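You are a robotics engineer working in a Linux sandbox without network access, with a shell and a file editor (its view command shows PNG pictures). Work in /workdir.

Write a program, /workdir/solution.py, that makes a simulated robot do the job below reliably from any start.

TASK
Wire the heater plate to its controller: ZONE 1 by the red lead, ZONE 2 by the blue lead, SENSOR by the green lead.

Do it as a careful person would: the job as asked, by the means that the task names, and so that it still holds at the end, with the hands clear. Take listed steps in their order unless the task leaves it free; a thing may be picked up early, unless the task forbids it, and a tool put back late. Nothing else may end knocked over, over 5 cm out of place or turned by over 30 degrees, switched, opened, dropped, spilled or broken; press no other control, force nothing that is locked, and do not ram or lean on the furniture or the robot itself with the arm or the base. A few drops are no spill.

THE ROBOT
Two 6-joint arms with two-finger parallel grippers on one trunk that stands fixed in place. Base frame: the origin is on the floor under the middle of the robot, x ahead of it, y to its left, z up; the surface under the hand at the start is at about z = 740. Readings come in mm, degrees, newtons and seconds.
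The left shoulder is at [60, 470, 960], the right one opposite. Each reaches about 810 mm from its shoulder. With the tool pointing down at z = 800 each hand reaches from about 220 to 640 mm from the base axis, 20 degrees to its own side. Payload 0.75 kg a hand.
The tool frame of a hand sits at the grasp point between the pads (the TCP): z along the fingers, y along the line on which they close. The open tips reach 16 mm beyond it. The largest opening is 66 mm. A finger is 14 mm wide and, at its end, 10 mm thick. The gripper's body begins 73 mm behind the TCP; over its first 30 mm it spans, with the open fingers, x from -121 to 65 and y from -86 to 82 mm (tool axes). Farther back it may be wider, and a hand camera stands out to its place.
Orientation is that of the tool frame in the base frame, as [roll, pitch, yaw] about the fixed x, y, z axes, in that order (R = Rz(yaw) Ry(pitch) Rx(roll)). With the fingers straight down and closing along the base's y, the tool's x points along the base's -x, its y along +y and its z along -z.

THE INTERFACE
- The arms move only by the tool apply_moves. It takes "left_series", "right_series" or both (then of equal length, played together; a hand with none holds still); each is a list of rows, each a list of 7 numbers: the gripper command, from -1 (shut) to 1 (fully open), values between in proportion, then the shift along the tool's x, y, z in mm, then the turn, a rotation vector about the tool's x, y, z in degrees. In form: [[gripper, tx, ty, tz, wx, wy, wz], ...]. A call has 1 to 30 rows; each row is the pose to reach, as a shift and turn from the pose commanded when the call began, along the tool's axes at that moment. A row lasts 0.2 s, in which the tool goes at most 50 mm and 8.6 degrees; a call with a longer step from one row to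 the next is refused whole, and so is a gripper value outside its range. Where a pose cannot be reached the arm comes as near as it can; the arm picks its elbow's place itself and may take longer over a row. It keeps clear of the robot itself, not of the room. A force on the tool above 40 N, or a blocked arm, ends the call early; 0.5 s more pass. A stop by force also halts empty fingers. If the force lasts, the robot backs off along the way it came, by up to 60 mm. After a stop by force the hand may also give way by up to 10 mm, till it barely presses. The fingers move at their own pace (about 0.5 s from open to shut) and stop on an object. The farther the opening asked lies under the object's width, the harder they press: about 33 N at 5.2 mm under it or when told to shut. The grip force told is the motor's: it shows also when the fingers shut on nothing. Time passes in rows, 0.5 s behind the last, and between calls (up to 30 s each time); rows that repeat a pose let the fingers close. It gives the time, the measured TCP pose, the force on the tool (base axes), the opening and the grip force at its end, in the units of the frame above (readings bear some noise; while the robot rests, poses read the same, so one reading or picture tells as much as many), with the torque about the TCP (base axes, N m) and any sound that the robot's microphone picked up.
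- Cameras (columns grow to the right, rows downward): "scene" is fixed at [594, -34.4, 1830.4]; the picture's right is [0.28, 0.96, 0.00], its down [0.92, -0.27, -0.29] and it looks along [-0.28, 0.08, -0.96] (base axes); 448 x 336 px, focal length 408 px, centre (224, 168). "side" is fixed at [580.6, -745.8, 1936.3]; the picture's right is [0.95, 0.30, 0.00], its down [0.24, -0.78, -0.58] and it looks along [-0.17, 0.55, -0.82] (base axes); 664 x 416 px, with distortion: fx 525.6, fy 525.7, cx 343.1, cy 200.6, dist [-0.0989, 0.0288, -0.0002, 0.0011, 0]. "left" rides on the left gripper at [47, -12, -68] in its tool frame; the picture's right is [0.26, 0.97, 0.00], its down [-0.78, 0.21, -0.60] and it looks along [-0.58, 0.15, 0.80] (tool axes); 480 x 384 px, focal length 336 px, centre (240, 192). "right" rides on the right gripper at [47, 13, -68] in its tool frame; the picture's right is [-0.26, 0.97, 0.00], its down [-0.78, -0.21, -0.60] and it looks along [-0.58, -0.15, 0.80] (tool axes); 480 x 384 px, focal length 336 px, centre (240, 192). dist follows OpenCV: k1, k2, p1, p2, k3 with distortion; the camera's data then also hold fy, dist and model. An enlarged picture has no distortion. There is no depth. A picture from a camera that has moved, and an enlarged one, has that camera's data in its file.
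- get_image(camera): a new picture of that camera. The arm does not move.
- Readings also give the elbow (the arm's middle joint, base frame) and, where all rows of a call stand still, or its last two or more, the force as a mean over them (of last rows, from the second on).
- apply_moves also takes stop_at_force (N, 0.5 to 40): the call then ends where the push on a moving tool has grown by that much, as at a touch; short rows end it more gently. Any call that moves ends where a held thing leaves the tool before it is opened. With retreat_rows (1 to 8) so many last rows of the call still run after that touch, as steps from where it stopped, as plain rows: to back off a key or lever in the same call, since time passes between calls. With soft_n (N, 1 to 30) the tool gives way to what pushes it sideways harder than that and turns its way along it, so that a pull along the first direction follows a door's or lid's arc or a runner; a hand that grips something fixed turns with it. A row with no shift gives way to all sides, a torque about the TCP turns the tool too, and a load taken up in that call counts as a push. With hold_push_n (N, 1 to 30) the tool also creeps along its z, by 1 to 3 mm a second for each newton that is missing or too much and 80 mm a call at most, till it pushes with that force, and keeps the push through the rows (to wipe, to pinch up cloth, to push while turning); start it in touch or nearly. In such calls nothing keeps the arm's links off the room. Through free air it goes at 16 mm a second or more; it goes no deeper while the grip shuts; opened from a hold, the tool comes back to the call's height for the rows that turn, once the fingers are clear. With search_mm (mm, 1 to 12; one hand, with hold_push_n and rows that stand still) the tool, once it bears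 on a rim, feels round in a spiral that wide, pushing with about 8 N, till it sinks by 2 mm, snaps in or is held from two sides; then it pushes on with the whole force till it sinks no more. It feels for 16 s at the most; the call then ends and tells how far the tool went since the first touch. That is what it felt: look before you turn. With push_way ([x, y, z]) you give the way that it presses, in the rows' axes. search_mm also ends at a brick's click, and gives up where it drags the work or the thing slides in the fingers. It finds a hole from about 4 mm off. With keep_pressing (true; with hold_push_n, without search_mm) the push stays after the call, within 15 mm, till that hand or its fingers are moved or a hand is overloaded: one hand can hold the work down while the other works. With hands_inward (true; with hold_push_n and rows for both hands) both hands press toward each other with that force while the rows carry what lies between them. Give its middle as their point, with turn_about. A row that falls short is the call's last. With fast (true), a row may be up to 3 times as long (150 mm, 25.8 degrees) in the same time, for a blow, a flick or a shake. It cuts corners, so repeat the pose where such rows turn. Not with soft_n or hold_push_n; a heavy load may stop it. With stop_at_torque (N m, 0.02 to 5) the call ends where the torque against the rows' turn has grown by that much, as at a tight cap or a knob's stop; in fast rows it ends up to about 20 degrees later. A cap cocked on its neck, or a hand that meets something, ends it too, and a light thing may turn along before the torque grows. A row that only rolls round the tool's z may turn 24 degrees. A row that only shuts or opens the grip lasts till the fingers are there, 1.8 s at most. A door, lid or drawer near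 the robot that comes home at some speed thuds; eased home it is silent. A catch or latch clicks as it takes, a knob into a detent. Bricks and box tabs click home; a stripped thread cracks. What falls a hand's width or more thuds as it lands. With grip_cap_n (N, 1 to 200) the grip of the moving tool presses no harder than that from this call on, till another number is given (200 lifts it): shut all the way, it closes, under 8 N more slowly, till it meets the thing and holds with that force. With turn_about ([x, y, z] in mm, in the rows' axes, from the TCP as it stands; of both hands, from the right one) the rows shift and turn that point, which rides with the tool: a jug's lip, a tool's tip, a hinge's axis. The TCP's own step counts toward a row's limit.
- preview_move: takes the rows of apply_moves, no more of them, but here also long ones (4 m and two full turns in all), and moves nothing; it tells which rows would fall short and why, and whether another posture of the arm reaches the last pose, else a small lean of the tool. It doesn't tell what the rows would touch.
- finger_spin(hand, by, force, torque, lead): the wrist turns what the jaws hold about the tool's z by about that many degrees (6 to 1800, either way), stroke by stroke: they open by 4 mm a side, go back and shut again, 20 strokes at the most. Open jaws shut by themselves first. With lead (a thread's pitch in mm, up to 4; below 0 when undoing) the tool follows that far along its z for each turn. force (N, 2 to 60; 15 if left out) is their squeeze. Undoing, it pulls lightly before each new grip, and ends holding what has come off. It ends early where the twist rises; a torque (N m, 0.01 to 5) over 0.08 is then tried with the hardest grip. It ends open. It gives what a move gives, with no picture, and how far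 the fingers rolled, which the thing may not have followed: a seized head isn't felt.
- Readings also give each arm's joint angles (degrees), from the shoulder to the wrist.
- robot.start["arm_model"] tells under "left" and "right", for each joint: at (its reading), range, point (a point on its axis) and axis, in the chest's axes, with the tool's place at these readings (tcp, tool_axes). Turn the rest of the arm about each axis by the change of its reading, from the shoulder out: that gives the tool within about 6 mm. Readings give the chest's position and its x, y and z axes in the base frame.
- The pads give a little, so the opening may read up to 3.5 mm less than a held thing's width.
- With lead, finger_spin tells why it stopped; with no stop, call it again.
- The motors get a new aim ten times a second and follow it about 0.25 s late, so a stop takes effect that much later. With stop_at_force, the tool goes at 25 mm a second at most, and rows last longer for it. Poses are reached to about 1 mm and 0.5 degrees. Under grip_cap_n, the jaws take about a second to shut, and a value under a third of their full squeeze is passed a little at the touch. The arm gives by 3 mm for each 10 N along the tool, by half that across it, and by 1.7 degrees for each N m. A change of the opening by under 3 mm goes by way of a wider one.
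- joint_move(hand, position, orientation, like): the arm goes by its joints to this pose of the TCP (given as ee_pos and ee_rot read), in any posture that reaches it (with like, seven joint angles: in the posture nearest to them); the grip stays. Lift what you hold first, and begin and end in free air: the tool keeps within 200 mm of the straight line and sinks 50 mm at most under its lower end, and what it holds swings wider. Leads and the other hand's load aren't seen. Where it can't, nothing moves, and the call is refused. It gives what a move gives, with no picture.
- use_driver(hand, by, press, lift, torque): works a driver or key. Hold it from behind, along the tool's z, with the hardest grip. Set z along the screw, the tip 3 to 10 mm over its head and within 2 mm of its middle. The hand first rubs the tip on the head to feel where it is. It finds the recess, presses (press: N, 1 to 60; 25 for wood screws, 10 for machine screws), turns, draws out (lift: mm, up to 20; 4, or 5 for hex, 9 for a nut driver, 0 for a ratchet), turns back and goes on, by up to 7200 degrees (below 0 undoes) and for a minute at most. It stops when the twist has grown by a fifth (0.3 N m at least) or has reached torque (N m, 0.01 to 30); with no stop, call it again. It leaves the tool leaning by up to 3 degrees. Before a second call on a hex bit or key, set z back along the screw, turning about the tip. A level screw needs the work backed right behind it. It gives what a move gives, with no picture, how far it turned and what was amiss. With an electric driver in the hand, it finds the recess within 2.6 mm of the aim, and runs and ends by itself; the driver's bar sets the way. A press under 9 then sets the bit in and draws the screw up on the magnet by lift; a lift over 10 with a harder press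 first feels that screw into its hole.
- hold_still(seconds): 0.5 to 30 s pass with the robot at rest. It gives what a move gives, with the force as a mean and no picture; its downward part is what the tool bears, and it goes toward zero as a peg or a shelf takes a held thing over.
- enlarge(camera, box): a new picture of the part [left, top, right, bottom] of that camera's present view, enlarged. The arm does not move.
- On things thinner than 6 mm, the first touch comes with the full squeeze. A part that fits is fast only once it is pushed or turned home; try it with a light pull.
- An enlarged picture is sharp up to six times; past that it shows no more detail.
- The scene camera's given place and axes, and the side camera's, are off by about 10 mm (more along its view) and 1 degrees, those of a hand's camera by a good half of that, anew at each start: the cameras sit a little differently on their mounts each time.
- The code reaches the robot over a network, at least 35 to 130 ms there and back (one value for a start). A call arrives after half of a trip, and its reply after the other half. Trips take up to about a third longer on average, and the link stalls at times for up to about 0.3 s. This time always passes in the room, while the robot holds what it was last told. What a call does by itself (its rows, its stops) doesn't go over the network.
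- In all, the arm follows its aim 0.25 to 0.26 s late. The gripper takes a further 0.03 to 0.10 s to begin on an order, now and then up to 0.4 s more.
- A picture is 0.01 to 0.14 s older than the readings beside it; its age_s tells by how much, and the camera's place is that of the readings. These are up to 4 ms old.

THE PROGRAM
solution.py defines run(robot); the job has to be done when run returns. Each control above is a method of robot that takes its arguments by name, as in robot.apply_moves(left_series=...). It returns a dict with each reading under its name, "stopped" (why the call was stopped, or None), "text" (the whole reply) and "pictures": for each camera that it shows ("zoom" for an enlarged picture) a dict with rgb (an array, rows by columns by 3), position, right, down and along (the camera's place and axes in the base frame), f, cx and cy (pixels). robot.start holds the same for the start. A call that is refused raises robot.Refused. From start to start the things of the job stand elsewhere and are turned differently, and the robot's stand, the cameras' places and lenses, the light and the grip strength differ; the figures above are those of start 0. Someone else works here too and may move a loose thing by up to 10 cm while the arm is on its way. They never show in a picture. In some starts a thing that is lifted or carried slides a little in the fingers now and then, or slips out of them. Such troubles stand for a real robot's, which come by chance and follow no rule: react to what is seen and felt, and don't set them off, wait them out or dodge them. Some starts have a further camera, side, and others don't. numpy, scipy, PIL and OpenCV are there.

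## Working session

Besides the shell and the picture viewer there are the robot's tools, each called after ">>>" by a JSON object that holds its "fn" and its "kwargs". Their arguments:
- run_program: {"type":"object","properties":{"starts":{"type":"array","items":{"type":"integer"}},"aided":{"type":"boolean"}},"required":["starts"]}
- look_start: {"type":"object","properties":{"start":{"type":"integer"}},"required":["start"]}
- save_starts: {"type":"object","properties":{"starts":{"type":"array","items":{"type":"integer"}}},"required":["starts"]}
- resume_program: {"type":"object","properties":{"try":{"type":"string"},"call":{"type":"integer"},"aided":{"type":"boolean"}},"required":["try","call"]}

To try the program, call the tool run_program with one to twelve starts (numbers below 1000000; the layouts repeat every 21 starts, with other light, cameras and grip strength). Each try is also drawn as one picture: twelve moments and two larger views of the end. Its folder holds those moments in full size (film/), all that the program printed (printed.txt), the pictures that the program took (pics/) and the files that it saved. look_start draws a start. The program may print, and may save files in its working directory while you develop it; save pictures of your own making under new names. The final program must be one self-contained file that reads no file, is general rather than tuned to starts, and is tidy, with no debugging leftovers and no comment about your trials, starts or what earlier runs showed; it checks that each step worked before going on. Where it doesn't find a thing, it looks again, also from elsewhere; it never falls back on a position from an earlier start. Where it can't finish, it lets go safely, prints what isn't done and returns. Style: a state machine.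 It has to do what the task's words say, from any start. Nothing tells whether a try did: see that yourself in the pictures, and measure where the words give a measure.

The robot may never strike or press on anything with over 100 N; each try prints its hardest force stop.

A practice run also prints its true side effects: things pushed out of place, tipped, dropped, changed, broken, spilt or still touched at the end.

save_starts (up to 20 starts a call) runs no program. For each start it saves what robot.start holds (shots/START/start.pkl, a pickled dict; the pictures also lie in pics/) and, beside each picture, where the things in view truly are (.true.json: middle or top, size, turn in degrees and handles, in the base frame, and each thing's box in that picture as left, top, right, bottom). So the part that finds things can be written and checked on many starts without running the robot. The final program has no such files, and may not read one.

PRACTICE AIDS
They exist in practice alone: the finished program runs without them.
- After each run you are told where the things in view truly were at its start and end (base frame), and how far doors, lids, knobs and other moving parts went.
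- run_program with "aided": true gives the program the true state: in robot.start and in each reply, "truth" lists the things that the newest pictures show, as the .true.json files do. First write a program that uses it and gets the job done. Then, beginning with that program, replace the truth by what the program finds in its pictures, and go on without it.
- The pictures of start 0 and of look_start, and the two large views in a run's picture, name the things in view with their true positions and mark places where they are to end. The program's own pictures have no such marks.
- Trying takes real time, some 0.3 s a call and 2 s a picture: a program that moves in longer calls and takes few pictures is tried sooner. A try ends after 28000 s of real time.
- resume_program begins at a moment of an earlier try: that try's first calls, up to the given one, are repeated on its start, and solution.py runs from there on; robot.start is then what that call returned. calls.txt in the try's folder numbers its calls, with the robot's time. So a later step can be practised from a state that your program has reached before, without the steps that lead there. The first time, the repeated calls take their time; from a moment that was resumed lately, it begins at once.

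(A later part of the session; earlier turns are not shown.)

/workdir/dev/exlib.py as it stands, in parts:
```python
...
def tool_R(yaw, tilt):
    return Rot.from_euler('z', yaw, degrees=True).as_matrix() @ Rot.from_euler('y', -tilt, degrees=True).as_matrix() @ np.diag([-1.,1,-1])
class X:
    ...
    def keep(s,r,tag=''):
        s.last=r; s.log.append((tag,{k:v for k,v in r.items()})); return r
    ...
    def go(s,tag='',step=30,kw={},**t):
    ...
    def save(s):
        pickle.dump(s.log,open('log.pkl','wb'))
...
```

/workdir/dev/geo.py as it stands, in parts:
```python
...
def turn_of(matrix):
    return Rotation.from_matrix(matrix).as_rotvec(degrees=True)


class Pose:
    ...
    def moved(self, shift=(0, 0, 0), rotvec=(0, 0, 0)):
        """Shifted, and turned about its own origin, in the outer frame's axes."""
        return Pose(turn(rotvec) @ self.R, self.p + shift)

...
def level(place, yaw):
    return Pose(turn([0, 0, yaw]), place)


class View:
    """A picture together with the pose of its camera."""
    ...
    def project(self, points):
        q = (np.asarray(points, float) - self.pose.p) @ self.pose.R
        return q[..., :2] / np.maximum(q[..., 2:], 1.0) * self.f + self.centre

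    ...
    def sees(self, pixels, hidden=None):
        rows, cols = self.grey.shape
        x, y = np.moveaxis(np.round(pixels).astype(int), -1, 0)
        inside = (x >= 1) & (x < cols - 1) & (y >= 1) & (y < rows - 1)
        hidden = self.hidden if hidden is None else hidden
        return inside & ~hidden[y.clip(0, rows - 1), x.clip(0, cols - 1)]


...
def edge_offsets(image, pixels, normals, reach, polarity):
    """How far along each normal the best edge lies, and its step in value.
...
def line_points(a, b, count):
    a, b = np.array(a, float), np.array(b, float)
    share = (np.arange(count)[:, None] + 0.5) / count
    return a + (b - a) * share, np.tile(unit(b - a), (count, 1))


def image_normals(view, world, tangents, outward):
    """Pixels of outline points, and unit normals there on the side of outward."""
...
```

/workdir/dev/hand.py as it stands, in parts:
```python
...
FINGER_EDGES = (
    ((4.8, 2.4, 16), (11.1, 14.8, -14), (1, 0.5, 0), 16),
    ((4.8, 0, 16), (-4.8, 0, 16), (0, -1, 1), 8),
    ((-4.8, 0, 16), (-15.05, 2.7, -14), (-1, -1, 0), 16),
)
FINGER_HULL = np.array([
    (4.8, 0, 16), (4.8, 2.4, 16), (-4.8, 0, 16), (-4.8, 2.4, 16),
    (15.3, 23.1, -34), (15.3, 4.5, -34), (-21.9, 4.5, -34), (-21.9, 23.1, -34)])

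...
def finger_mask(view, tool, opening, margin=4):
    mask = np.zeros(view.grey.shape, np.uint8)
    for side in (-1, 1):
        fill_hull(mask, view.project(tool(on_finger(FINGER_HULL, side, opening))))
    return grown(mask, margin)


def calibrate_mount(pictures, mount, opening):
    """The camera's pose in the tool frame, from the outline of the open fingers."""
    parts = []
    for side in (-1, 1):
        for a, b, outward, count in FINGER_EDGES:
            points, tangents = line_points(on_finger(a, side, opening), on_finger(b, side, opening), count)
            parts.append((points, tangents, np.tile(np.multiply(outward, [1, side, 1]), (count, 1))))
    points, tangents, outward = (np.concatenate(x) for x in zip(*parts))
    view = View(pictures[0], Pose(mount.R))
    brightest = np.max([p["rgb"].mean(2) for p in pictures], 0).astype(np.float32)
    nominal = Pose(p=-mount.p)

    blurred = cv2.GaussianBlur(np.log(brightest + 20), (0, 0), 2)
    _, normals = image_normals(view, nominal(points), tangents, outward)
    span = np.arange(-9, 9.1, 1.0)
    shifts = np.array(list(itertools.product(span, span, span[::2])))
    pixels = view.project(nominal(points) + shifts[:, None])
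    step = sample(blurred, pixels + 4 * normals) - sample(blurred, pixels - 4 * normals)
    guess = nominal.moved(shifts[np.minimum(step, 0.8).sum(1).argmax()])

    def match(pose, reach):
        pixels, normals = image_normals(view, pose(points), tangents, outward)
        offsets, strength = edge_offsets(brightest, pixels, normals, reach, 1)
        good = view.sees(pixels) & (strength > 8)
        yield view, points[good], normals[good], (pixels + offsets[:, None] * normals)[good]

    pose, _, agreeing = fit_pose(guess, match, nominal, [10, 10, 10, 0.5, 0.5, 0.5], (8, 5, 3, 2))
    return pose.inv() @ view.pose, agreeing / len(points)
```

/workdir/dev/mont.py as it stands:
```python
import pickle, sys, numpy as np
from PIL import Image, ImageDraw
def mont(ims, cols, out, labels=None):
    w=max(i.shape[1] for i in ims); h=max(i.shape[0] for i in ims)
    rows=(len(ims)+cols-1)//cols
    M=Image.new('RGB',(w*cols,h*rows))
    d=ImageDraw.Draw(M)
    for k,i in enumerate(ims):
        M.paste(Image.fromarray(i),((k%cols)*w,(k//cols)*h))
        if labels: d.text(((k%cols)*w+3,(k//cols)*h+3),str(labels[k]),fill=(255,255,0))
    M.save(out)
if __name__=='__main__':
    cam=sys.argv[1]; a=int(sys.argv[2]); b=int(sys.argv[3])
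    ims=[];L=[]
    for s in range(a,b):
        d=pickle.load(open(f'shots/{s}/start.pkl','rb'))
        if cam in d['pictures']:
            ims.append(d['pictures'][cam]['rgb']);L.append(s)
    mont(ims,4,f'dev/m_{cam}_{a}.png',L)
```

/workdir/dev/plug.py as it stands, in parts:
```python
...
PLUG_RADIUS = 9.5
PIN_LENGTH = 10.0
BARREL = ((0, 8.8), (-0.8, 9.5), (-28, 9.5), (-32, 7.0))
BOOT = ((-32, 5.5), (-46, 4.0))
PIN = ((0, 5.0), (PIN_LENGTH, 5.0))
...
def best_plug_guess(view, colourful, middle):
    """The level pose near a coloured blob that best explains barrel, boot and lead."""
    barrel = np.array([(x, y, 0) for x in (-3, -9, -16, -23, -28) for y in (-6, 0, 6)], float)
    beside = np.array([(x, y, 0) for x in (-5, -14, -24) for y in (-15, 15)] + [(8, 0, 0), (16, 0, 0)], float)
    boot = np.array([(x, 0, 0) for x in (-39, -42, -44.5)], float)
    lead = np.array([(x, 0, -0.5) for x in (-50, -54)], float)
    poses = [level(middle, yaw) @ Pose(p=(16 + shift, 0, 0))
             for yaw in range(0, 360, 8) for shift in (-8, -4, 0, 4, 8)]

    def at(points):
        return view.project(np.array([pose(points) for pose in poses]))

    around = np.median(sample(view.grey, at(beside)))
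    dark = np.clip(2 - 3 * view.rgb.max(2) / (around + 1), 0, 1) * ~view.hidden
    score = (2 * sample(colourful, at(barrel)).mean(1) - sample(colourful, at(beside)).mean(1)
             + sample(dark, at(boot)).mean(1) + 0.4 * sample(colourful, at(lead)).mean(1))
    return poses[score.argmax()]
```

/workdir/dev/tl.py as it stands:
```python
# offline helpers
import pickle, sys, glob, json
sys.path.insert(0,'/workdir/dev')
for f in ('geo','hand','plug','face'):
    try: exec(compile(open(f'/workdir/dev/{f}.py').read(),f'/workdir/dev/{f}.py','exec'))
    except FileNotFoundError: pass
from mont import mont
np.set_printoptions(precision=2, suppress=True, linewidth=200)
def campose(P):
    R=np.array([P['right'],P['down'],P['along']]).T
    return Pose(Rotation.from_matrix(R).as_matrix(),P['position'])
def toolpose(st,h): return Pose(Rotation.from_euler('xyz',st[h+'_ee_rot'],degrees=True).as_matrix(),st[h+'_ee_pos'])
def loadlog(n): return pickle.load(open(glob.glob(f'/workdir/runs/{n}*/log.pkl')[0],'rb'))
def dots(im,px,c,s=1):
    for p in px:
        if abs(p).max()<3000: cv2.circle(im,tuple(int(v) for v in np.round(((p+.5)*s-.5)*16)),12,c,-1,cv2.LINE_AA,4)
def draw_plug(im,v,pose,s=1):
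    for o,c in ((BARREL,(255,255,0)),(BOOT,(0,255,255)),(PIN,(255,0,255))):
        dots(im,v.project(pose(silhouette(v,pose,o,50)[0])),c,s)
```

View /workdir/dev/v.png

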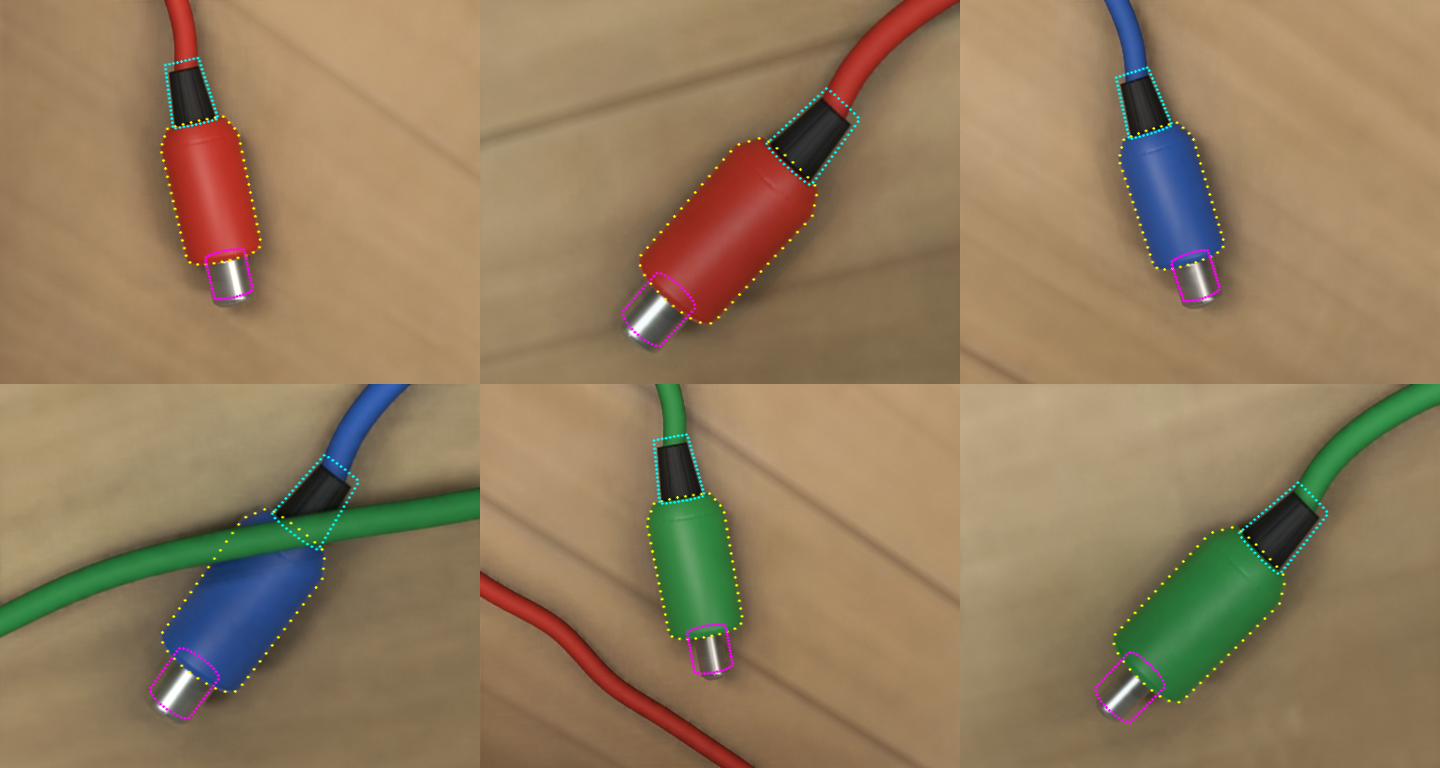

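```bash
cd /workdir/dev; python3 - <<'EOF'
import re
s=open('plug.py').read()
s=s.replace("PIN_LENGTH = 10.0","PIN_LENGTH = 12.0").replace("BOOT = ((-32, 5.5), (-46, 4.0))","BOOT = ((-32, 5.5), (-44, 3.8))").replace("(-39, -42, -44.5)","(-38, -40.5, -43)")
open('plug.py','w').write(s)
s=open('hand.py').read()
s=s.replace("""    ((4.8, 2.4, 16), (11.1, 14.8, -14), (1, 0.5, 0), 16),
    ((4.8, 0, 16), (-4.8, 0, 16), (0, -1, 1), 8),
    ((-4.8, 0, 16), (-15.05, 2.7, -14), (-1, -1, 0), 16),""","""    ((7.2, 2.4, 16), (13.5, 14.8, -14), (1, 0.5, 0), 16),
    ((7.2, 0, 16), (-2.4, 0, 16), (0, -1, 1), 8),
    ((-2.4, 0, 16), (-12.65, 2.7, -14), (-1, -1, 0), 16),""")
s=s.replace("""    (4.8, 0, 16), (4.8, 2.4, 16), (-4.8, 0, 16), (-4.8, 2.4, 16),
    (15.3, 23.1, -34), (15.3, 4.5, -34), (-21.9, 4.5, -34), (-21.9, 23.1, -34)])""","""    (7.2, 0, 16), (7.2, 2.4, 16), (-2.4, 0, 16), (-2.4, 2.4, 16),
    (17.7, 23.1, -34), (17.7, 4.5, -34), (-19.5, 4.5, -34), (-19.5, 23.1, -34)])""")
s=s.replace("span = np.arange(-9, 9.1, 1.0)","span = np.arange(-14, 14.1, 1.0)")
open('hand.py','w').write(s)
EOF
cat > t2.py <<'EOF'
from tl import *
from scipy.optimize import least_squares
L=loadlog('004')
def model(kind,d):
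    # d: pitch, zs, r_in, r_out, half width, bottom, top, dispw, d0, d1, yoff
    P=[];T=[];O=[];S=[];G=[]
    def add(p,t,o,pol,g): P.append(p);T.append(t);O.append(np.broadcast_to(o,p.shape));S.append(np.full(len(p),pol));G.append(np.full(len(p),g))
    a=np.linspace(0,2*np.pi,36,endpoint=False); o=np.c_[0*a,np.cos(a),np.sin(a)]; t=np.c_[0*a,-np.sin(a),np.cos(a)]
    for y in (d[0],0,-d[0]):
        add([0,y,d[1]]+d[2]*o,t,o,1,0); add([0,y,d[1]]+d[3]*o,t,o,1 if kind=='c' else -1,1)
        if kind=='c':
            for s in (-1,1): add(*line_points([0,y+s*d[7],d[8]+3],[0,y+s*d[7],d[9]-3],6),[0,s,0],1,2)
            for z,s in ((d[8],-1),(d[9],1)): add(*line_points([0,y-d[7]+3,z],[0,y+d[7]-3,z],10),[0,0,s],1,2)
    for s in (-1,1): add(*line_points([0,s*d[4],8],[0,s*d[4],d[6]-8],20),[0,s,0],0,3)
    add(*line_points([0,-90,d[5]],[0,90,d[5]],30),[0,0,-1],-1 if kind=='c' else 1,4)
    add(*line_points([0,-90,d[6]],[0,90,d[6]],30),[0,0,1],1,5)
    return [np.concatenate(x) for x in (P,T,O,S,G)]
D={'c':np.array([64,44,12,14.5,100,1.5,129,26,85,112.]),'h':np.array([64,42,12,14.5,100,0,78,26,85,112.])}
pics=[(tag,r['pictures'],r['state']) for tag,r in L if 'state' in r]
init={0:('c',[(279,133),(208,117),(133,101)]),1:('c',[(318,66),(177,36),(28,4)]),2:('h',[(349,110),(263,132),(184,152)]),3:('h',[(458,22),(286,64),(128,102)]),4:('c',[(341,44),(235,19),(122,-8)]),5:('h',[(355,26),(237,60),(131,89)])}
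V=[]
for k,(kind,px) in init.items():
    P=list(pics[k][1].values())[0]; v=View(P,campose(P)); hnd='left' if kind=='c' else 'right'
    st=pics[k][2]; tool=toolpose(st,hnd)
    P0=pics[k if k not in(1,3) else k-1][1][hnd]
    mount,q=calibrate_mount([P0],tool.inv()@campose(P0),65.8); v.hidden=finger_mask(v,v.pose@mount.inv(),65.8,6)
    g=level([510,183,740],12) if kind=='c' else level([579,-91,740],-3)
    S=np.array([[0,64,44],[0,0,44],[0,-64,44.]])
    s=least_squares(lambda x:np.r_[(v.project(g.moved(x[:3],x[3:])(S))-px).ravel(),x[3:]/3],np.zeros(6)); V.append([kind,v,g.moved(s.x[:3],s.x[3:])])
for it,reach in enumerate((5,4,3,3,2,2)):
  for kind in 'ch':
    VV=[v for v in V if v[0]==kind];M=[]
    P,T,O,S,G=model(kind,D[kind])
    for _,v,pose in VV:
        px,n=image_normals(v,pose(P),T@pose.R.T,O@pose.R.T); off,st=edge_offsets(v.grey,px,n,reach*v.f/336,S); ok=v.sees(px)&(st>5); M.append((ok,n,px+off[:,None]*n))
    def res(x):
        d=x[:10];P=model(kind,d)[0];r=[]
        for k,((_,v,pose),(ok,n,f)) in enumerate(zip(VV,M)):
            y=x[10+6*k:16+6*k]; r.append(((f-v.project(pose.moved(y[:3],y[3:])(P)))*n).sum(1)[ok])
        return np.concatenate(r+[(d-D[kind])*np.array([100,100,.1,.1,.1,.1,.1,.1,.1,.1])])
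    s=least_squares(res,np.r_[D[kind],np.zeros(6*len(VV))],loss='cauchy',f_scale=.4)
    D[kind]=s.x[:10]
    for k,v in enumerate(VV): y=s.x[10+6*k:16+6*k]; v[2]=v[2].moved(y[:3],y[3:])
    if it==5:
        print(kind,D[kind],np.median(abs(s.fun)))
        for v in VV: print(v[2].p,turn_of(v[2].R))
ims=[]
for kind,v,pose in V:
    im=v.rgb.astype(np.uint8).copy(); px=v.project(pose(model(kind,D[kind])[0])); dots(im,px[v.sees(px)],(255,255,0)); ims.append(im)
mont(ims,3,'v.png')
EOF
python3 t2.py
```

```text
c [ 64.    44.    11.9   11.9  100.95   1.29 128.34  25.71  84.5  112.17] 0.08657184389594327
[520.97 178.05 732.17] [-1.65 -0.7  12.61]
[520.88 178.11 732.23] [-1.6  -0.52 12.95]
[519.57 177.6  734.28] [-1.54 -0.55 12.68]
h [ 64.    42.    11.83  14.61 101.78  -2.94  78.19  26.    85.   112.  ] 0.09091857320644975
[585.57 -91.11 747.83] [-0.37  0.31 -2.04]
[585.79 -91.2  747.79] [-0.49  0.4  -2.43]
[582.52 -92.16 749.42] [-0.38  0.39 -2.09]
```

View /workdir/dev/v.png

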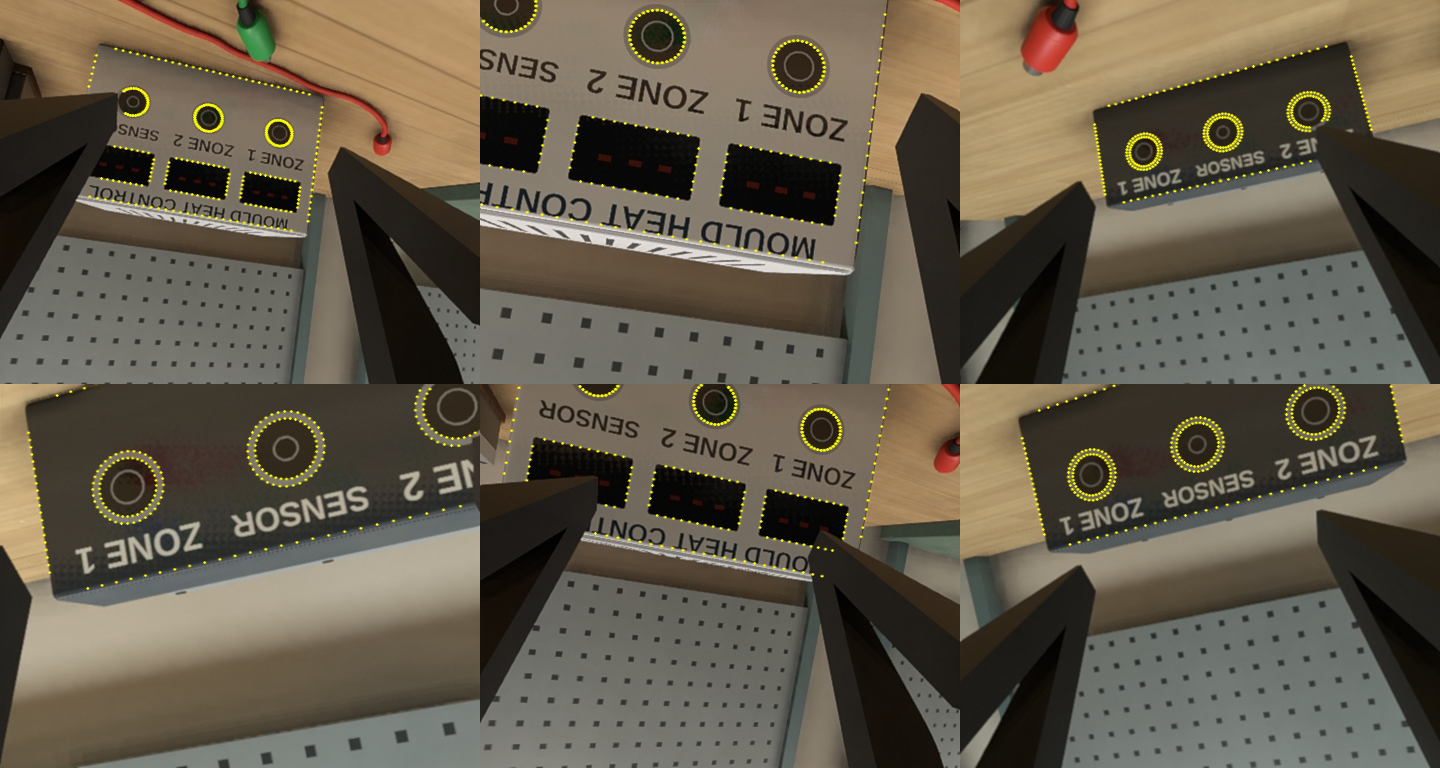

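```bash
cd /workdir; cat > dev/ex3.py <<'EOF'
def run(robot):
    x=X(robot)
    R=tool_R(0,25)
    for k in range(2):
        x.go('a',left=([400,200,830],R),right=([520,-100,830],R))
    def step(tag,ds):
        rows=[[1.,*map(float,R.T@np.array(d,float)),0.,0.,0.] for d in ds]
        r=x.keep(robot.apply_moves(left_series=rows,right_series=rows),(tag,ds[-1]))
    for ax in (2,1,0):
        e=np.eye(3)[ax]
        for s in [2]*8+[-2]*16+[2]*8:
            step('ax%d'%ax,[e*s])
        for t in (0.5,1,3,10):
            x.keep(robot.hold_still(seconds=t),('hold',np.zeros(3)))
    rng=np.random.default_rng(0)
    for k in range(12):
        d=rng.uniform(-4,4,3)
        n=10
        step('dith',[d+(np.array([5,0,10.])*(-1)**i+np.array([0,5.,0])*(-1)**(i//2))*(1-(i+1)/n) for i in range(n)])
    x.save()
EOF
cat dev/exlib.py dev/ex3.py > solution.py
cat > dev/t3.py <<'EOF'
from tl import *
import matplotlib
EOF
python3 -c "import matplotlib" 
```

```text
Traceback (most recent call last):
  File "<string>", line 1, in <module>
    import matplotlib
ModuleNotFoundError: No module named 'matplotlib'
```

>>> {"fn": "run_program", "kwargs": {"starts": [0], "aided": true}}

```text
start 0: the program ran to its end; ended at 162 s after 122 calls; force stops 0; side effects: none; picture: runs/005_start0/film.png
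truly, at the start (base frame, mm): red lead middle [464.0, 121.0, 744.0]; red plug middle [530.0, 389.0, 749.0], turned -46.0 degrees; red plug middle [475.0, -154.0, 749.0], turned -146.0 degrees; blue lead middle [299.0, 73.0, 744.0]; blue plug middle [342.0, 346.0, 749.0], turned -41.0 degrees; blue plug middle [335.0, -200.0, 749.0], turned -141.0 degrees; green lead middle [353.0, -79.0, 748.0]; green plug middle [435.0, 186.0, 749.0], turned -48.0 degrees; green plug middle [358.0, -354.0, 749.0], turned -148.0 degrees; heat controller middle [583.0, 199.0, 805.0], turned -78.0 degrees
truly, at the end (base frame, mm): red lead middle [464.0, 121.0, 744.0]; red plug middle [530.0, 389.0, 749.0], turned -46.0 degrees; red plug middle [475.0, -154.0, 749.0], turned -146.0 degrees; blue lead middle [299.0, 73.0, 744.0]; blue plug middle [342.0, 346.0, 749.0], turned -41.0 degrees; blue plug middle [335.0, -200.0, 749.0], turned -141.0 degrees; green lead middle [353.0, -79.0, 748.0]; green plug middle [435.0, 186.0, 749.0], turned -48.0 degrees; green plug middle [358.0, -354.0, 749.0], turned -148.0 degrees; heater plate middle [689.0, -97.0, 781.0], turned -93.0 degrees; heat controller middle [583.0, 199.0, 805.0], turned -78.0 degrees
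a left t 2.8 err [ 3.6 -2.2  9.6] [-0.36 -0.4   0.13] F [2.9, -2.0, 5.1] q [46.5, 19.3, 0.0, 113.7, -34.0, 33.4, 73.1] None []
a right t 2.8 err [-3.9  0.9  1.1] [-0.27  0.7  -0.03] F [-11.3, -12.1, 2.0] q [44.8, 44.4, 0.0, 69.2, -22.2, 51.0, 56.4] None []
a left t 3.6 err [ 0.2  0.2 -1.7] [-0.27 -0.3  -0.03] F [2.7, -2.4, 4.1] q [46.5, 20.0, 0.0, 114.9, -35.4, 32.0, 74.8] None []
a right t 3.6 err [ 0.4  0.7 -0.9] [ 0.  -0.2  0.1] F [-12.7, -11.9, 2.9] q [44.6, 44.8, 0.0, 68.9, -22.9, 50.2, 56.7] None []
```

```bash
cd /workdir/dev; cat > t3.py <<'EOF'
from tl import *
np.set_printoptions(precision=1, suppress=True, linewidth=220)
L=loadlog('005'); c=np.zeros(3); r0=L[1][1]
for i,(tag,r) in enumerate(L[2:]):
    c=c+tag[1]
    if tag[0].startswith('ax') and i%2==0: continue
    print(tag[0],c,'|',*[f"{np.array(r[h+'_ee_pos'])-r0[h+'_ee_pos']-c} q{np.delete(np.array(r[h+'_joint angles'])-r0[h+'_joint angles'],2)[:3]} F{np.round(r[h+'_wrist_force'])}" for h in('left','right')])
EOF
python3 t3.py | tr -s ' '
```

```text
ax2 [0. 0. 4.] | [-0.1 -1.6 -4.3] q[0. 0.1 0. ] F[ 2. -3. -0.] [ 2.1 -0.4 -4.6] q[-0.1 0.1 -0.1] F[-9. -8. -0.]
ax2 [0. 0. 8.] | [-3. 1.8 -9.1] q[0.1 0. 0.1] F[ 2. -2. -3.] [ 2.4 -2. -5.7] q[-0.1 0.1 -0.2] F[-7. -6. -1.]
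ax2 [ 0. 0. 12.] | [ -3.7 2.9 -13.2] q[0.2 0. 0.1] F[ 4. -3. -5.] [ 1.2 -0.3 -11.6] q[-0.2 0.1 -0.3] F[-3. -3. -3.]
ax2 [ 0. 0. 16.] | [ -5. 3.6 -16.8] q[ 0.2 -0.1 0.1] F[ 4. -2. -6.] [ 0.3 -3.8 -15.7] q[-0.2 0.1 -0.3] F[-2. -2. -5.]
ax2 [ 0. 0. 12.] | [ -4.2 4.8 -12. ] q[ 0.2 -0.2 0.1] F[ 3. -3. -3.] [ 0.3 -1.6 -11.1] q[-0.2 0. -0.4] F[ 0. 2. -2.]
ax2 [0. 0. 8.] | [-2.4 1.9 -8.2] q[ 0.2 -0.2 0.1] F[ 3. -4. 1.] [ 1.7 -1.1 -6.3] q[-0.2 0. -0.4] F[-1. -0. 0.]
ax2 [0. 0. 4.] | [-2.5 0.6 -3. ] q[ 0.2 -0.2 0.2] F[ 0. -2. 4.] [ 2.8 -0.9 -1.9] q[-0.2 0. -0.5] F[-6. -7. 1.]
ax2 [0. 0. 0.] | [0. 0.2 0.1] q[0.2 0. 0.2] F[ 0. -0. 6.] [4.8 2. 2.5] q[-0.2 0.1 -0.5] F[-1. -0. 4.]
ax2 [ 0. 0. -4.] | [-1.5 0.5 0.5] q[0.2 0.6 0.3] F[ 1. -0. 5.] [4.8 2.6 4.3] q[-0.2 0.3 -0.5] F[-0. -0. 3.]
ax2 [ 0. 0. -8.] | [-0.9 0.6 0.2] q[0.2 1.2 0.3] F[ 1. -1. 5.] [4.4 2. 7.4] q[-0.2 0.5 -0.3] F[3. 2. 5.]
ax2 [ 0. 0. -12.] | [-1.8 -1.5 0.6] q[0.2 1.7 0.4] F[ 2. -1. 4.] [4.8 1.8 6.6] q[-0.2 0.9 -0.3] F[1. 2. 4.]
ax2 [ 0. 0. -16.] | [-1.3 -0.5 0. ] q[0.2 2.3 0.5] F[ 1. -1. 6.] [5.3 2.8 5.9] q[-0.2 1.4 -0.2] F[2. 1. 4.]
ax2 [ 0. 0. -12.] | [-2.2 -0.4 -5.2] q[0.2 2.3 0.6] F[ 2. -2. -0.] [4.5 0.7 1.3] q[-0.2 1.4 -0.2] F[-4. -4. 1.]
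ax2 [ 0. 0. -8.] | [-2.8 1.5 -9.8] q[0.2 2.3 0.6] F[ 2. -0. -3.] [ 5.1 1.1 -2.8] q[-0.2 1.4 -0.2] F[1. 0. 0.]
ax2 [ 0. 0. -4.] | [ -4.8 2.3 -13.8] q[0.2 2.2 0.6] F[ 3. -2. -6.] [ 4. -1.1 -7.3] q[-0.2 1.4 -0.2] F[ 0. -1. -2.]
ax2 [0. 0. 0.] | [ -4.3 3.3 -16.3] q[0.2 1.9 0.6] F[ 3. -2. -7.] [ 2.9 -1.1 -12. ] q[-0.2 1.4 -0.3] F[ 2. 2. -3.]
hold [0. 0. 0.] | [ -4.3 3.2 -16. ] q[0.2 1.9 0.6] F[ 3. -2. -6.] [ 2.9 -1.1 -11.8] q[-0.2 1.4 -0.3] F[ 3. 2. -3.]
hold [0. 0. 0.] | [ -5.7 2.7 -15.6] q[0.2 1.9 0.6] F[ 3. -3. -6.] [ 2.9 -1.1 -11.6] q[-0.2 1.4 -0.3] F[ 2. 1. -3.]
hold [0. 0. 0.] | [ -4.6 3.4 -14.9] q[0.3 1.8 0.5] F[ 2. -2. -6.] [ 1.9 -0.8 -11.2] q[-0.2 1.3 -0.3] F[ 2. 2. -3.]
hold [0. 0. 0.] | [ -5.9 2. -13.2] q[0.3 1.5 0.5] F[ 2. -2. -4.] [ 2.2 -0.4 -9.9] q[-0.2 1.2 -0.3] F[ 2. 3. -2.]
ax1 [0. 4. 0.] | [ -4.3 0.4 -13. ] q[0. 1.5 0.8] F[ 8. -10. -5.] [ 2.8 -3.3 -7.6] q[-0.1 1.2 -0.8] F[-10. -10. -2.]
ax1 [0. 8. 0.] | [ -4.5 1.1 -11.7] q[-0.4 1.1 1.5] F[ 8. -9. -5.] [ 3.7 -3. -0.1] q[ 0.2 1.2 -1.9] F[-14. -14. -1.]
ax1 [ 0. 12. 0.] | [ -4.9 1. -14.1] q[-0.8 0.6 2.2] F[ 8. -10. -5.] [ 3.3 -1.4 1.6] q[ 0.5 1.7 -3.2] F[-14. -15. 1.]
ax1 [ 0. 16. 0.] | [ -4.3 0.4 -12.1] q[-1.2 0.3 2.7] F[ 8. -10. -5.] [ 4.7 -3. 1.9] q[ 0.8 2.3 -4.4] F[-14. -15. 1.]
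ax1 [ 0. 12. 0.] | [ -4.2 4.2 -12. ] q[-1.2 0.2 2.8] F[-1. 1. -4.] [ 3.5 2.3 -0.5] q[ 0.8 2.3 -4.2] F[7. 8. 2.]
ax1 [0. 8. 0.] | [ -6.2 4.6 -11.1] q[-0.7 0.2 2.4] F[-4. 5. -4.] [ 3. 1.1 -7.1] q[ 0.6 2.3 -2.9] F[ 9. 10. -0.]
ax1 [0. 4. 0.] | [-5.1 4.6 -8.5] q[-0.3 0.2 1.8] F[-6. 6. -0.] [ 1. 0.3 -12.3] q[ 0.2 2.3 -1.9] F[12. 13. -2.]
ax1 [0. 0. 0.] | [-3.3 1.9 -5. ] q[0.1 0.2 0.9] F[-6. 8. 1.] [ 1.3 -1.1 -18. ] q[-0.1 2.3 -0.8] F[14. 15. -4.]
ax1 [ 0. -4. 0.] | [-2.9 2.7 -3.4] q[0.4 0.5 0.3] F[-8. 8. 1.] [ 0.9 0. -20.1] q[-0.4 1.9 0.1] F[14. 16. -5.]
ax1 [ 0. -8. 0.] | [-4.6 3.3 -4.2] q[ 1. 0.8 -0.4] F[-6. 9. 1.] [ 0.5 -0.8 -19.5] q[-0.7 1.3 1.2] F[14. 14. -5.]
ax1 [ 0. -12. 0.] | [-4. 3.1 -4.5] q[ 1.4 1.3 -1. ] F[-6. 10. 2.] [ 0.3 -0.3 -19.5] q[-1. 0.7 2.5] F[15. 14. -5.]
ax1 [ 0. -16. 0.] | [-3.9 3.7 -4.3] q[ 1.8 1.6 -1.7] F[-7. 9. 1.] [ 1. -0.1 -19. ] q[-1.3 0.3 3.3] F[14. 14. -5.]
ax1 [ 0. -12. 0.] | [-3.1 -1.1 -4. ] q[ 1.7 1.8 -1.9] F[ 0. -2. 1.] [ 1. -4.1 -18.5] q[-1.3 0.2 3.3] F[-3. -5. -5.]
ax1 [ 0. -8. 0.] | [-2.6 -0.7 -7. ] q[ 1.3 1.8 -1.3] F[ 5. -6. 0.] [ 1.4 -3.4 -12.8] q[-1. 0.2 2.3] F[-7. -7. -3.]
ax1 [ 0. -4. 0.] | [-4.2 -1.3 -9.3] q[ 0.8 1.8 -0.8] F[ 6. -7. -2.] [ 2.5 -3.1 -7.6] q[-0.7 0.2 1.3] F[ -9. -10. -2.]
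ax1 [0. 0. 0.] | [ -5.1 -0.3 -13. ] q[0.4 1.7 0.2] F[ 8. -9. -3.] [ 2.8 -0.7 -1. ] q[-0.4 0.2 0.2] F[-13. -14. 0.]
hold [0. 0. 0.] | [ -5.2 -0.1 -13.1] q[0.4 1.7 0.2] F[ 5. -6. -4.] [ 3. -0.4 -0.7] q[-0.4 0.2 0.1] F[-11. -13. 0.]
hold [0. 0. 0.] | [ -5.2 0. -13. ] q[0.4 1.7 0.2] F[ 5. -6. -3.] [ 4.3 -1.1 0.2] q[-0.4 0.2 0. ] F[-10. -11. -0.]
hold [0. 0. 0.] | [ -5.3 0.2 -12.7] q[0.4 1.6 0.3] F[ 3. -4. -4.] [ 4.9 -0.7 -0.7] q[-0.3 0.3 -0.2] F[-7. -8. 1.]
hold [0. 0. 0.] | [ -4.4 0.9 -11.3] q[0.3 1.4 0.4] F[ 2. -3. -2.] [ 4.9 -0.3 -1.9] q[-0.3 0.4 -0.4] F[-4. -4. 3.]
ax0 [4. 0. 0.] | [ -7.2 4.1 -10.6] q[0. 1.4 0.3] F[-3. 3. -3.] [ 2.3 -0.9 1.8] q[-0.4 0.4 -0.7] F[-15. -14. 0.]
ax0 [8. 0. 0.] | [-6.7 3.4 -8.6] q[-0.5 1.4 -0.2] F[-5. 6. -1.] [1.6 0.7 1.5] q[-0.7 1.1 -2.2] F[-14. -13. 1.]
ax0 [12. 0. 0.] | [-5.9 1.7 -5.1] q[-0.8 1.4 -1. ] F[-9. 7. 1.] [1.3 0.8 0. ] q[-1. 1.7 -3.3] F[-14. -14. 1.]
ax0 [16. 0. 0.] | [-6.9 2.2 -5.1] q[-1.3 1.6 -1.5] F[-9. 8. 2.] [1.1 0.8 1.3] q[-1.2 2.1 -4.2] F[-15. -15. 1.]
ax0 [12. 0. 0.] | [-1.6 0.5 -4.2] q[-1.2 1.6 -1.6] F[0. 2. 0.] [ 5.4 -0.6 -0.3] q[-1.3 2.2 -4.1] F[7. 7. 1.]
ax0 [8. 0. 0.] | [-1. 0.5 -5.2] q[-0.8 1.6 -1.2] F[ 6. -5. -1.] [ 4.4 0.2 -6.1] q[-1. 2.2 -3. ] F[10. 9. 0.]
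ax0 [4. 0. 0.] | [-2. 1.4 -8.4] q[-0.4 1.6 -0.6] F[ 6. -6. -2.] [ 2.9 -2.1 -12.9] q[-0.7 2.2 -1.9] F[13. 12. -2.]
ax0 [0. 0. 0.] | [ -1.7 0.2 -11.6] q[ 0.1 1.6 -0.2] F[ 6. -6. -2.] [ 1.7 -3.3 -17.6] q[-0.4 2.2 -0.7] F[16. 15. -5.]
ax0 [-4. 0. 0.] | [ -3.2 0.7 -12.9] q[0.6 1.6 0.6] F[ 8. -8. -3.] [ 2.7 -3.2 -21. ] q[-0.1 2. 0.1] F[15. 15. -4.]
ax0 [-8. 0. 0.] | [ -2.9 2.2 -12.5] q[1. 1.2 1.2] F[ 9. -8. -6.] [ 3. -5.7 -20. ] q[0.1 1.3 1.5] F[15. 16. -5.]
ax0 [-12. 0. 0.] | [ -1.7 1.9 -12.2] q[1.5 0.8 1.8] F[ 9. -8. -6.] [ 2.1 -2.4 -18.9] q[0.5 0.8 2.3] F[14. 14. -5.]
ax0 [-16. 0. 0.] | [ -2.8 2.2 -14.2] q[2. 0.6 2.5] F[ 8. -8. -4.] [ 2.8 -2.9 -19.5] q[0.8 0.2 3.4] F[16. 15. -5.]
ax0 [-12. 0. 0.] | [ -6.8 2.6 -14. ] q[1.9 0.5 2.6] F[ 0. -2. -5.] [ -1.1 -2.8 -19. ] q[0.8 0.2 3.4] F[-0. -0. -5.]
ax0 [-8. 0. 0.] | [ -8.1 4.5 -12.5] q[1.3 0.5 2.4] F[-5. 3. -3.] [ -1. -2.1 -14.3] q[0.5 0.2 2.6] F[-6. -8. -4.]
ax0 [-4. 0. 0.] | [-7.6 2.1 -9.8] q[0.9 0.5 1.7] F[-5. 5. -2.] [ 0.7 -0.6 -7.7] q[0.2 0.1 1.4] F[-11. -11. -2.]
ax0 [0. 0. 0.] | [-6.2 3. -6.5] q[0.4 0.5 1. ] F[-8. 7. 0.] [ 1. 1.1 -2.1] q[-0.1 0.2 0.3] F[-12. -12. 0.]
hold [0. 0. 0.] | [-5.7 2.9 -6.2] q[0.4 0.5 1. ] F[-6. 5. -0.] [ 1.4 1.2 -1.7] q[-0.1 0.2 0.2] F[-12. -12. 1.]
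hold [0. 0. 0.] | [-5.2 2.1 -5.9] q[0.4 0.5 0.9] F[-6. 4. 0.] [ 2.5 -0.3 -1.6] q[-0.1 0.2 0.1] F[-11. -10. 0.]
hold [0. 0. 0.] | [-3.9 1. -5.3] q[0.3 0.5 0.8] F[-3. 4. 0.] [ 2.7 0.7 -1.2] q[-0.1 0.2 0. ] F[-8. -8. 1.]
hold [0. 0. 0.] | [-3.4 1.6 -6. ] q[0.3 0.5 0.6] F[-2. 2. 1.] [ 4. 1.7 -0.8] q[-0.2 0.4 -0.2] F[-4. -4. 1.]
dith [ 1.1 -1.8 -3.7] | [-2.6 0. -4.9] q[0.3 1.2 0.1] F[-2. 3. 2.] [ 4.2 -0.7 -1.8] q[-0.4 0.7 -0.1] F[2. 4. 2.]
dith [-2.8 0.7 -0.4] | [ -5.6 2.1 -12. ] q[0.5 1.1 1.2] F[-0. -0. -3.] [ 2.1 -1.9 -6.8] q[0.1 0.7 0.3] F[ 3. 3. -0.]
dith [-1.9 2.5 -0. ] | [-4.3 1.6 -9.5] q[0.2 0.8 1.3] F[-2. 1. -2.] [ 4.2 -0.5 -4.1] q[ 0.1 0.7 -0.4] F[2. 2. 1.]
dith [ 1.6 5. -4. ] | [-3.8 0.8 -5.2] q[-0.4 0.8 1.2] F[-2. 2. 2.] [ 3.7 -0.8 -2.3] q[ 0. 1.8 -2.2] F[-2. -2. 1.]
dith [ 4.4 1.3 -2.2] | [-2.6 -0.1 -3.4] q[-0.4 0.9 0.1] F[-2. 2. 1.] [ 3.6 -0.9 -5.3] q[-0.5 1.8 -1.9] F[ 0. -0. -1.]
dith [ 1.8 4.2 -1.8] | [-4.8 2.2 -7.5] q[-0.3 0.9 1. ] F[ 1. -0. -2.] [ 3.1 -0. -6.2] q[ 0. 1.8 -1.9] F[ 1. -0. 0.]
dith [ 0.2 3.6 -5.6] | [-3.8 0.1 -3.9] q[-0.1 0.9 0.9] F[-5. 4. -2.] [ 3. -1.3 -4.6] q[ 0. 1.8 -1.2] F[ 0. -0. 0.]
dith [-2.8 4.9 -4.4] | [-0.5 0.1 -5.3] q[-0.1 0.7 0.9] F[ 4. -4. -3.] [ 2.7 -2.2 -9.3] q[ 0.4 1.8 -0.7] F[-2. -1. -1.]
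dith [-1.9 4. -0.4] | [-2.8 1.3 -3.7] q[0. 0.2 0.7] F[ 0. -2. -2.] [ 3.1 0.5 -11.9] q[ 0.2 1.8 -1. ] F[ 4. 3. -2.]
dith [2. 5.5 0.8] | [-1.1 0.7 -3.2] q[-0.6 0.1 0.2] F[-0. -1. -1.] [ 2.5 -0.9 -4.6] q[ 0. 1.8 -2.5] F[-6. -5. -0.]
dith [ 3.5 4.6 -2.2] | [-0.3 -0.7 0.9] q[-0.7 0.2 -0.1] F[0. 0. 1.] [ 3.4 0.3 -1.6] q[-0.2 1.8 -2.7] F[-2. -3. 1.]
dith [ 5.3 4.8 -3.7] | [-2.3 -0.3 1.8] q[-0.9 0.5 -0.3] F[0. 0. 1.] [ 3.5 -1.1 -2.2] q[-0.3 2.3 -3. ] F[-6. -7. 0.]
```

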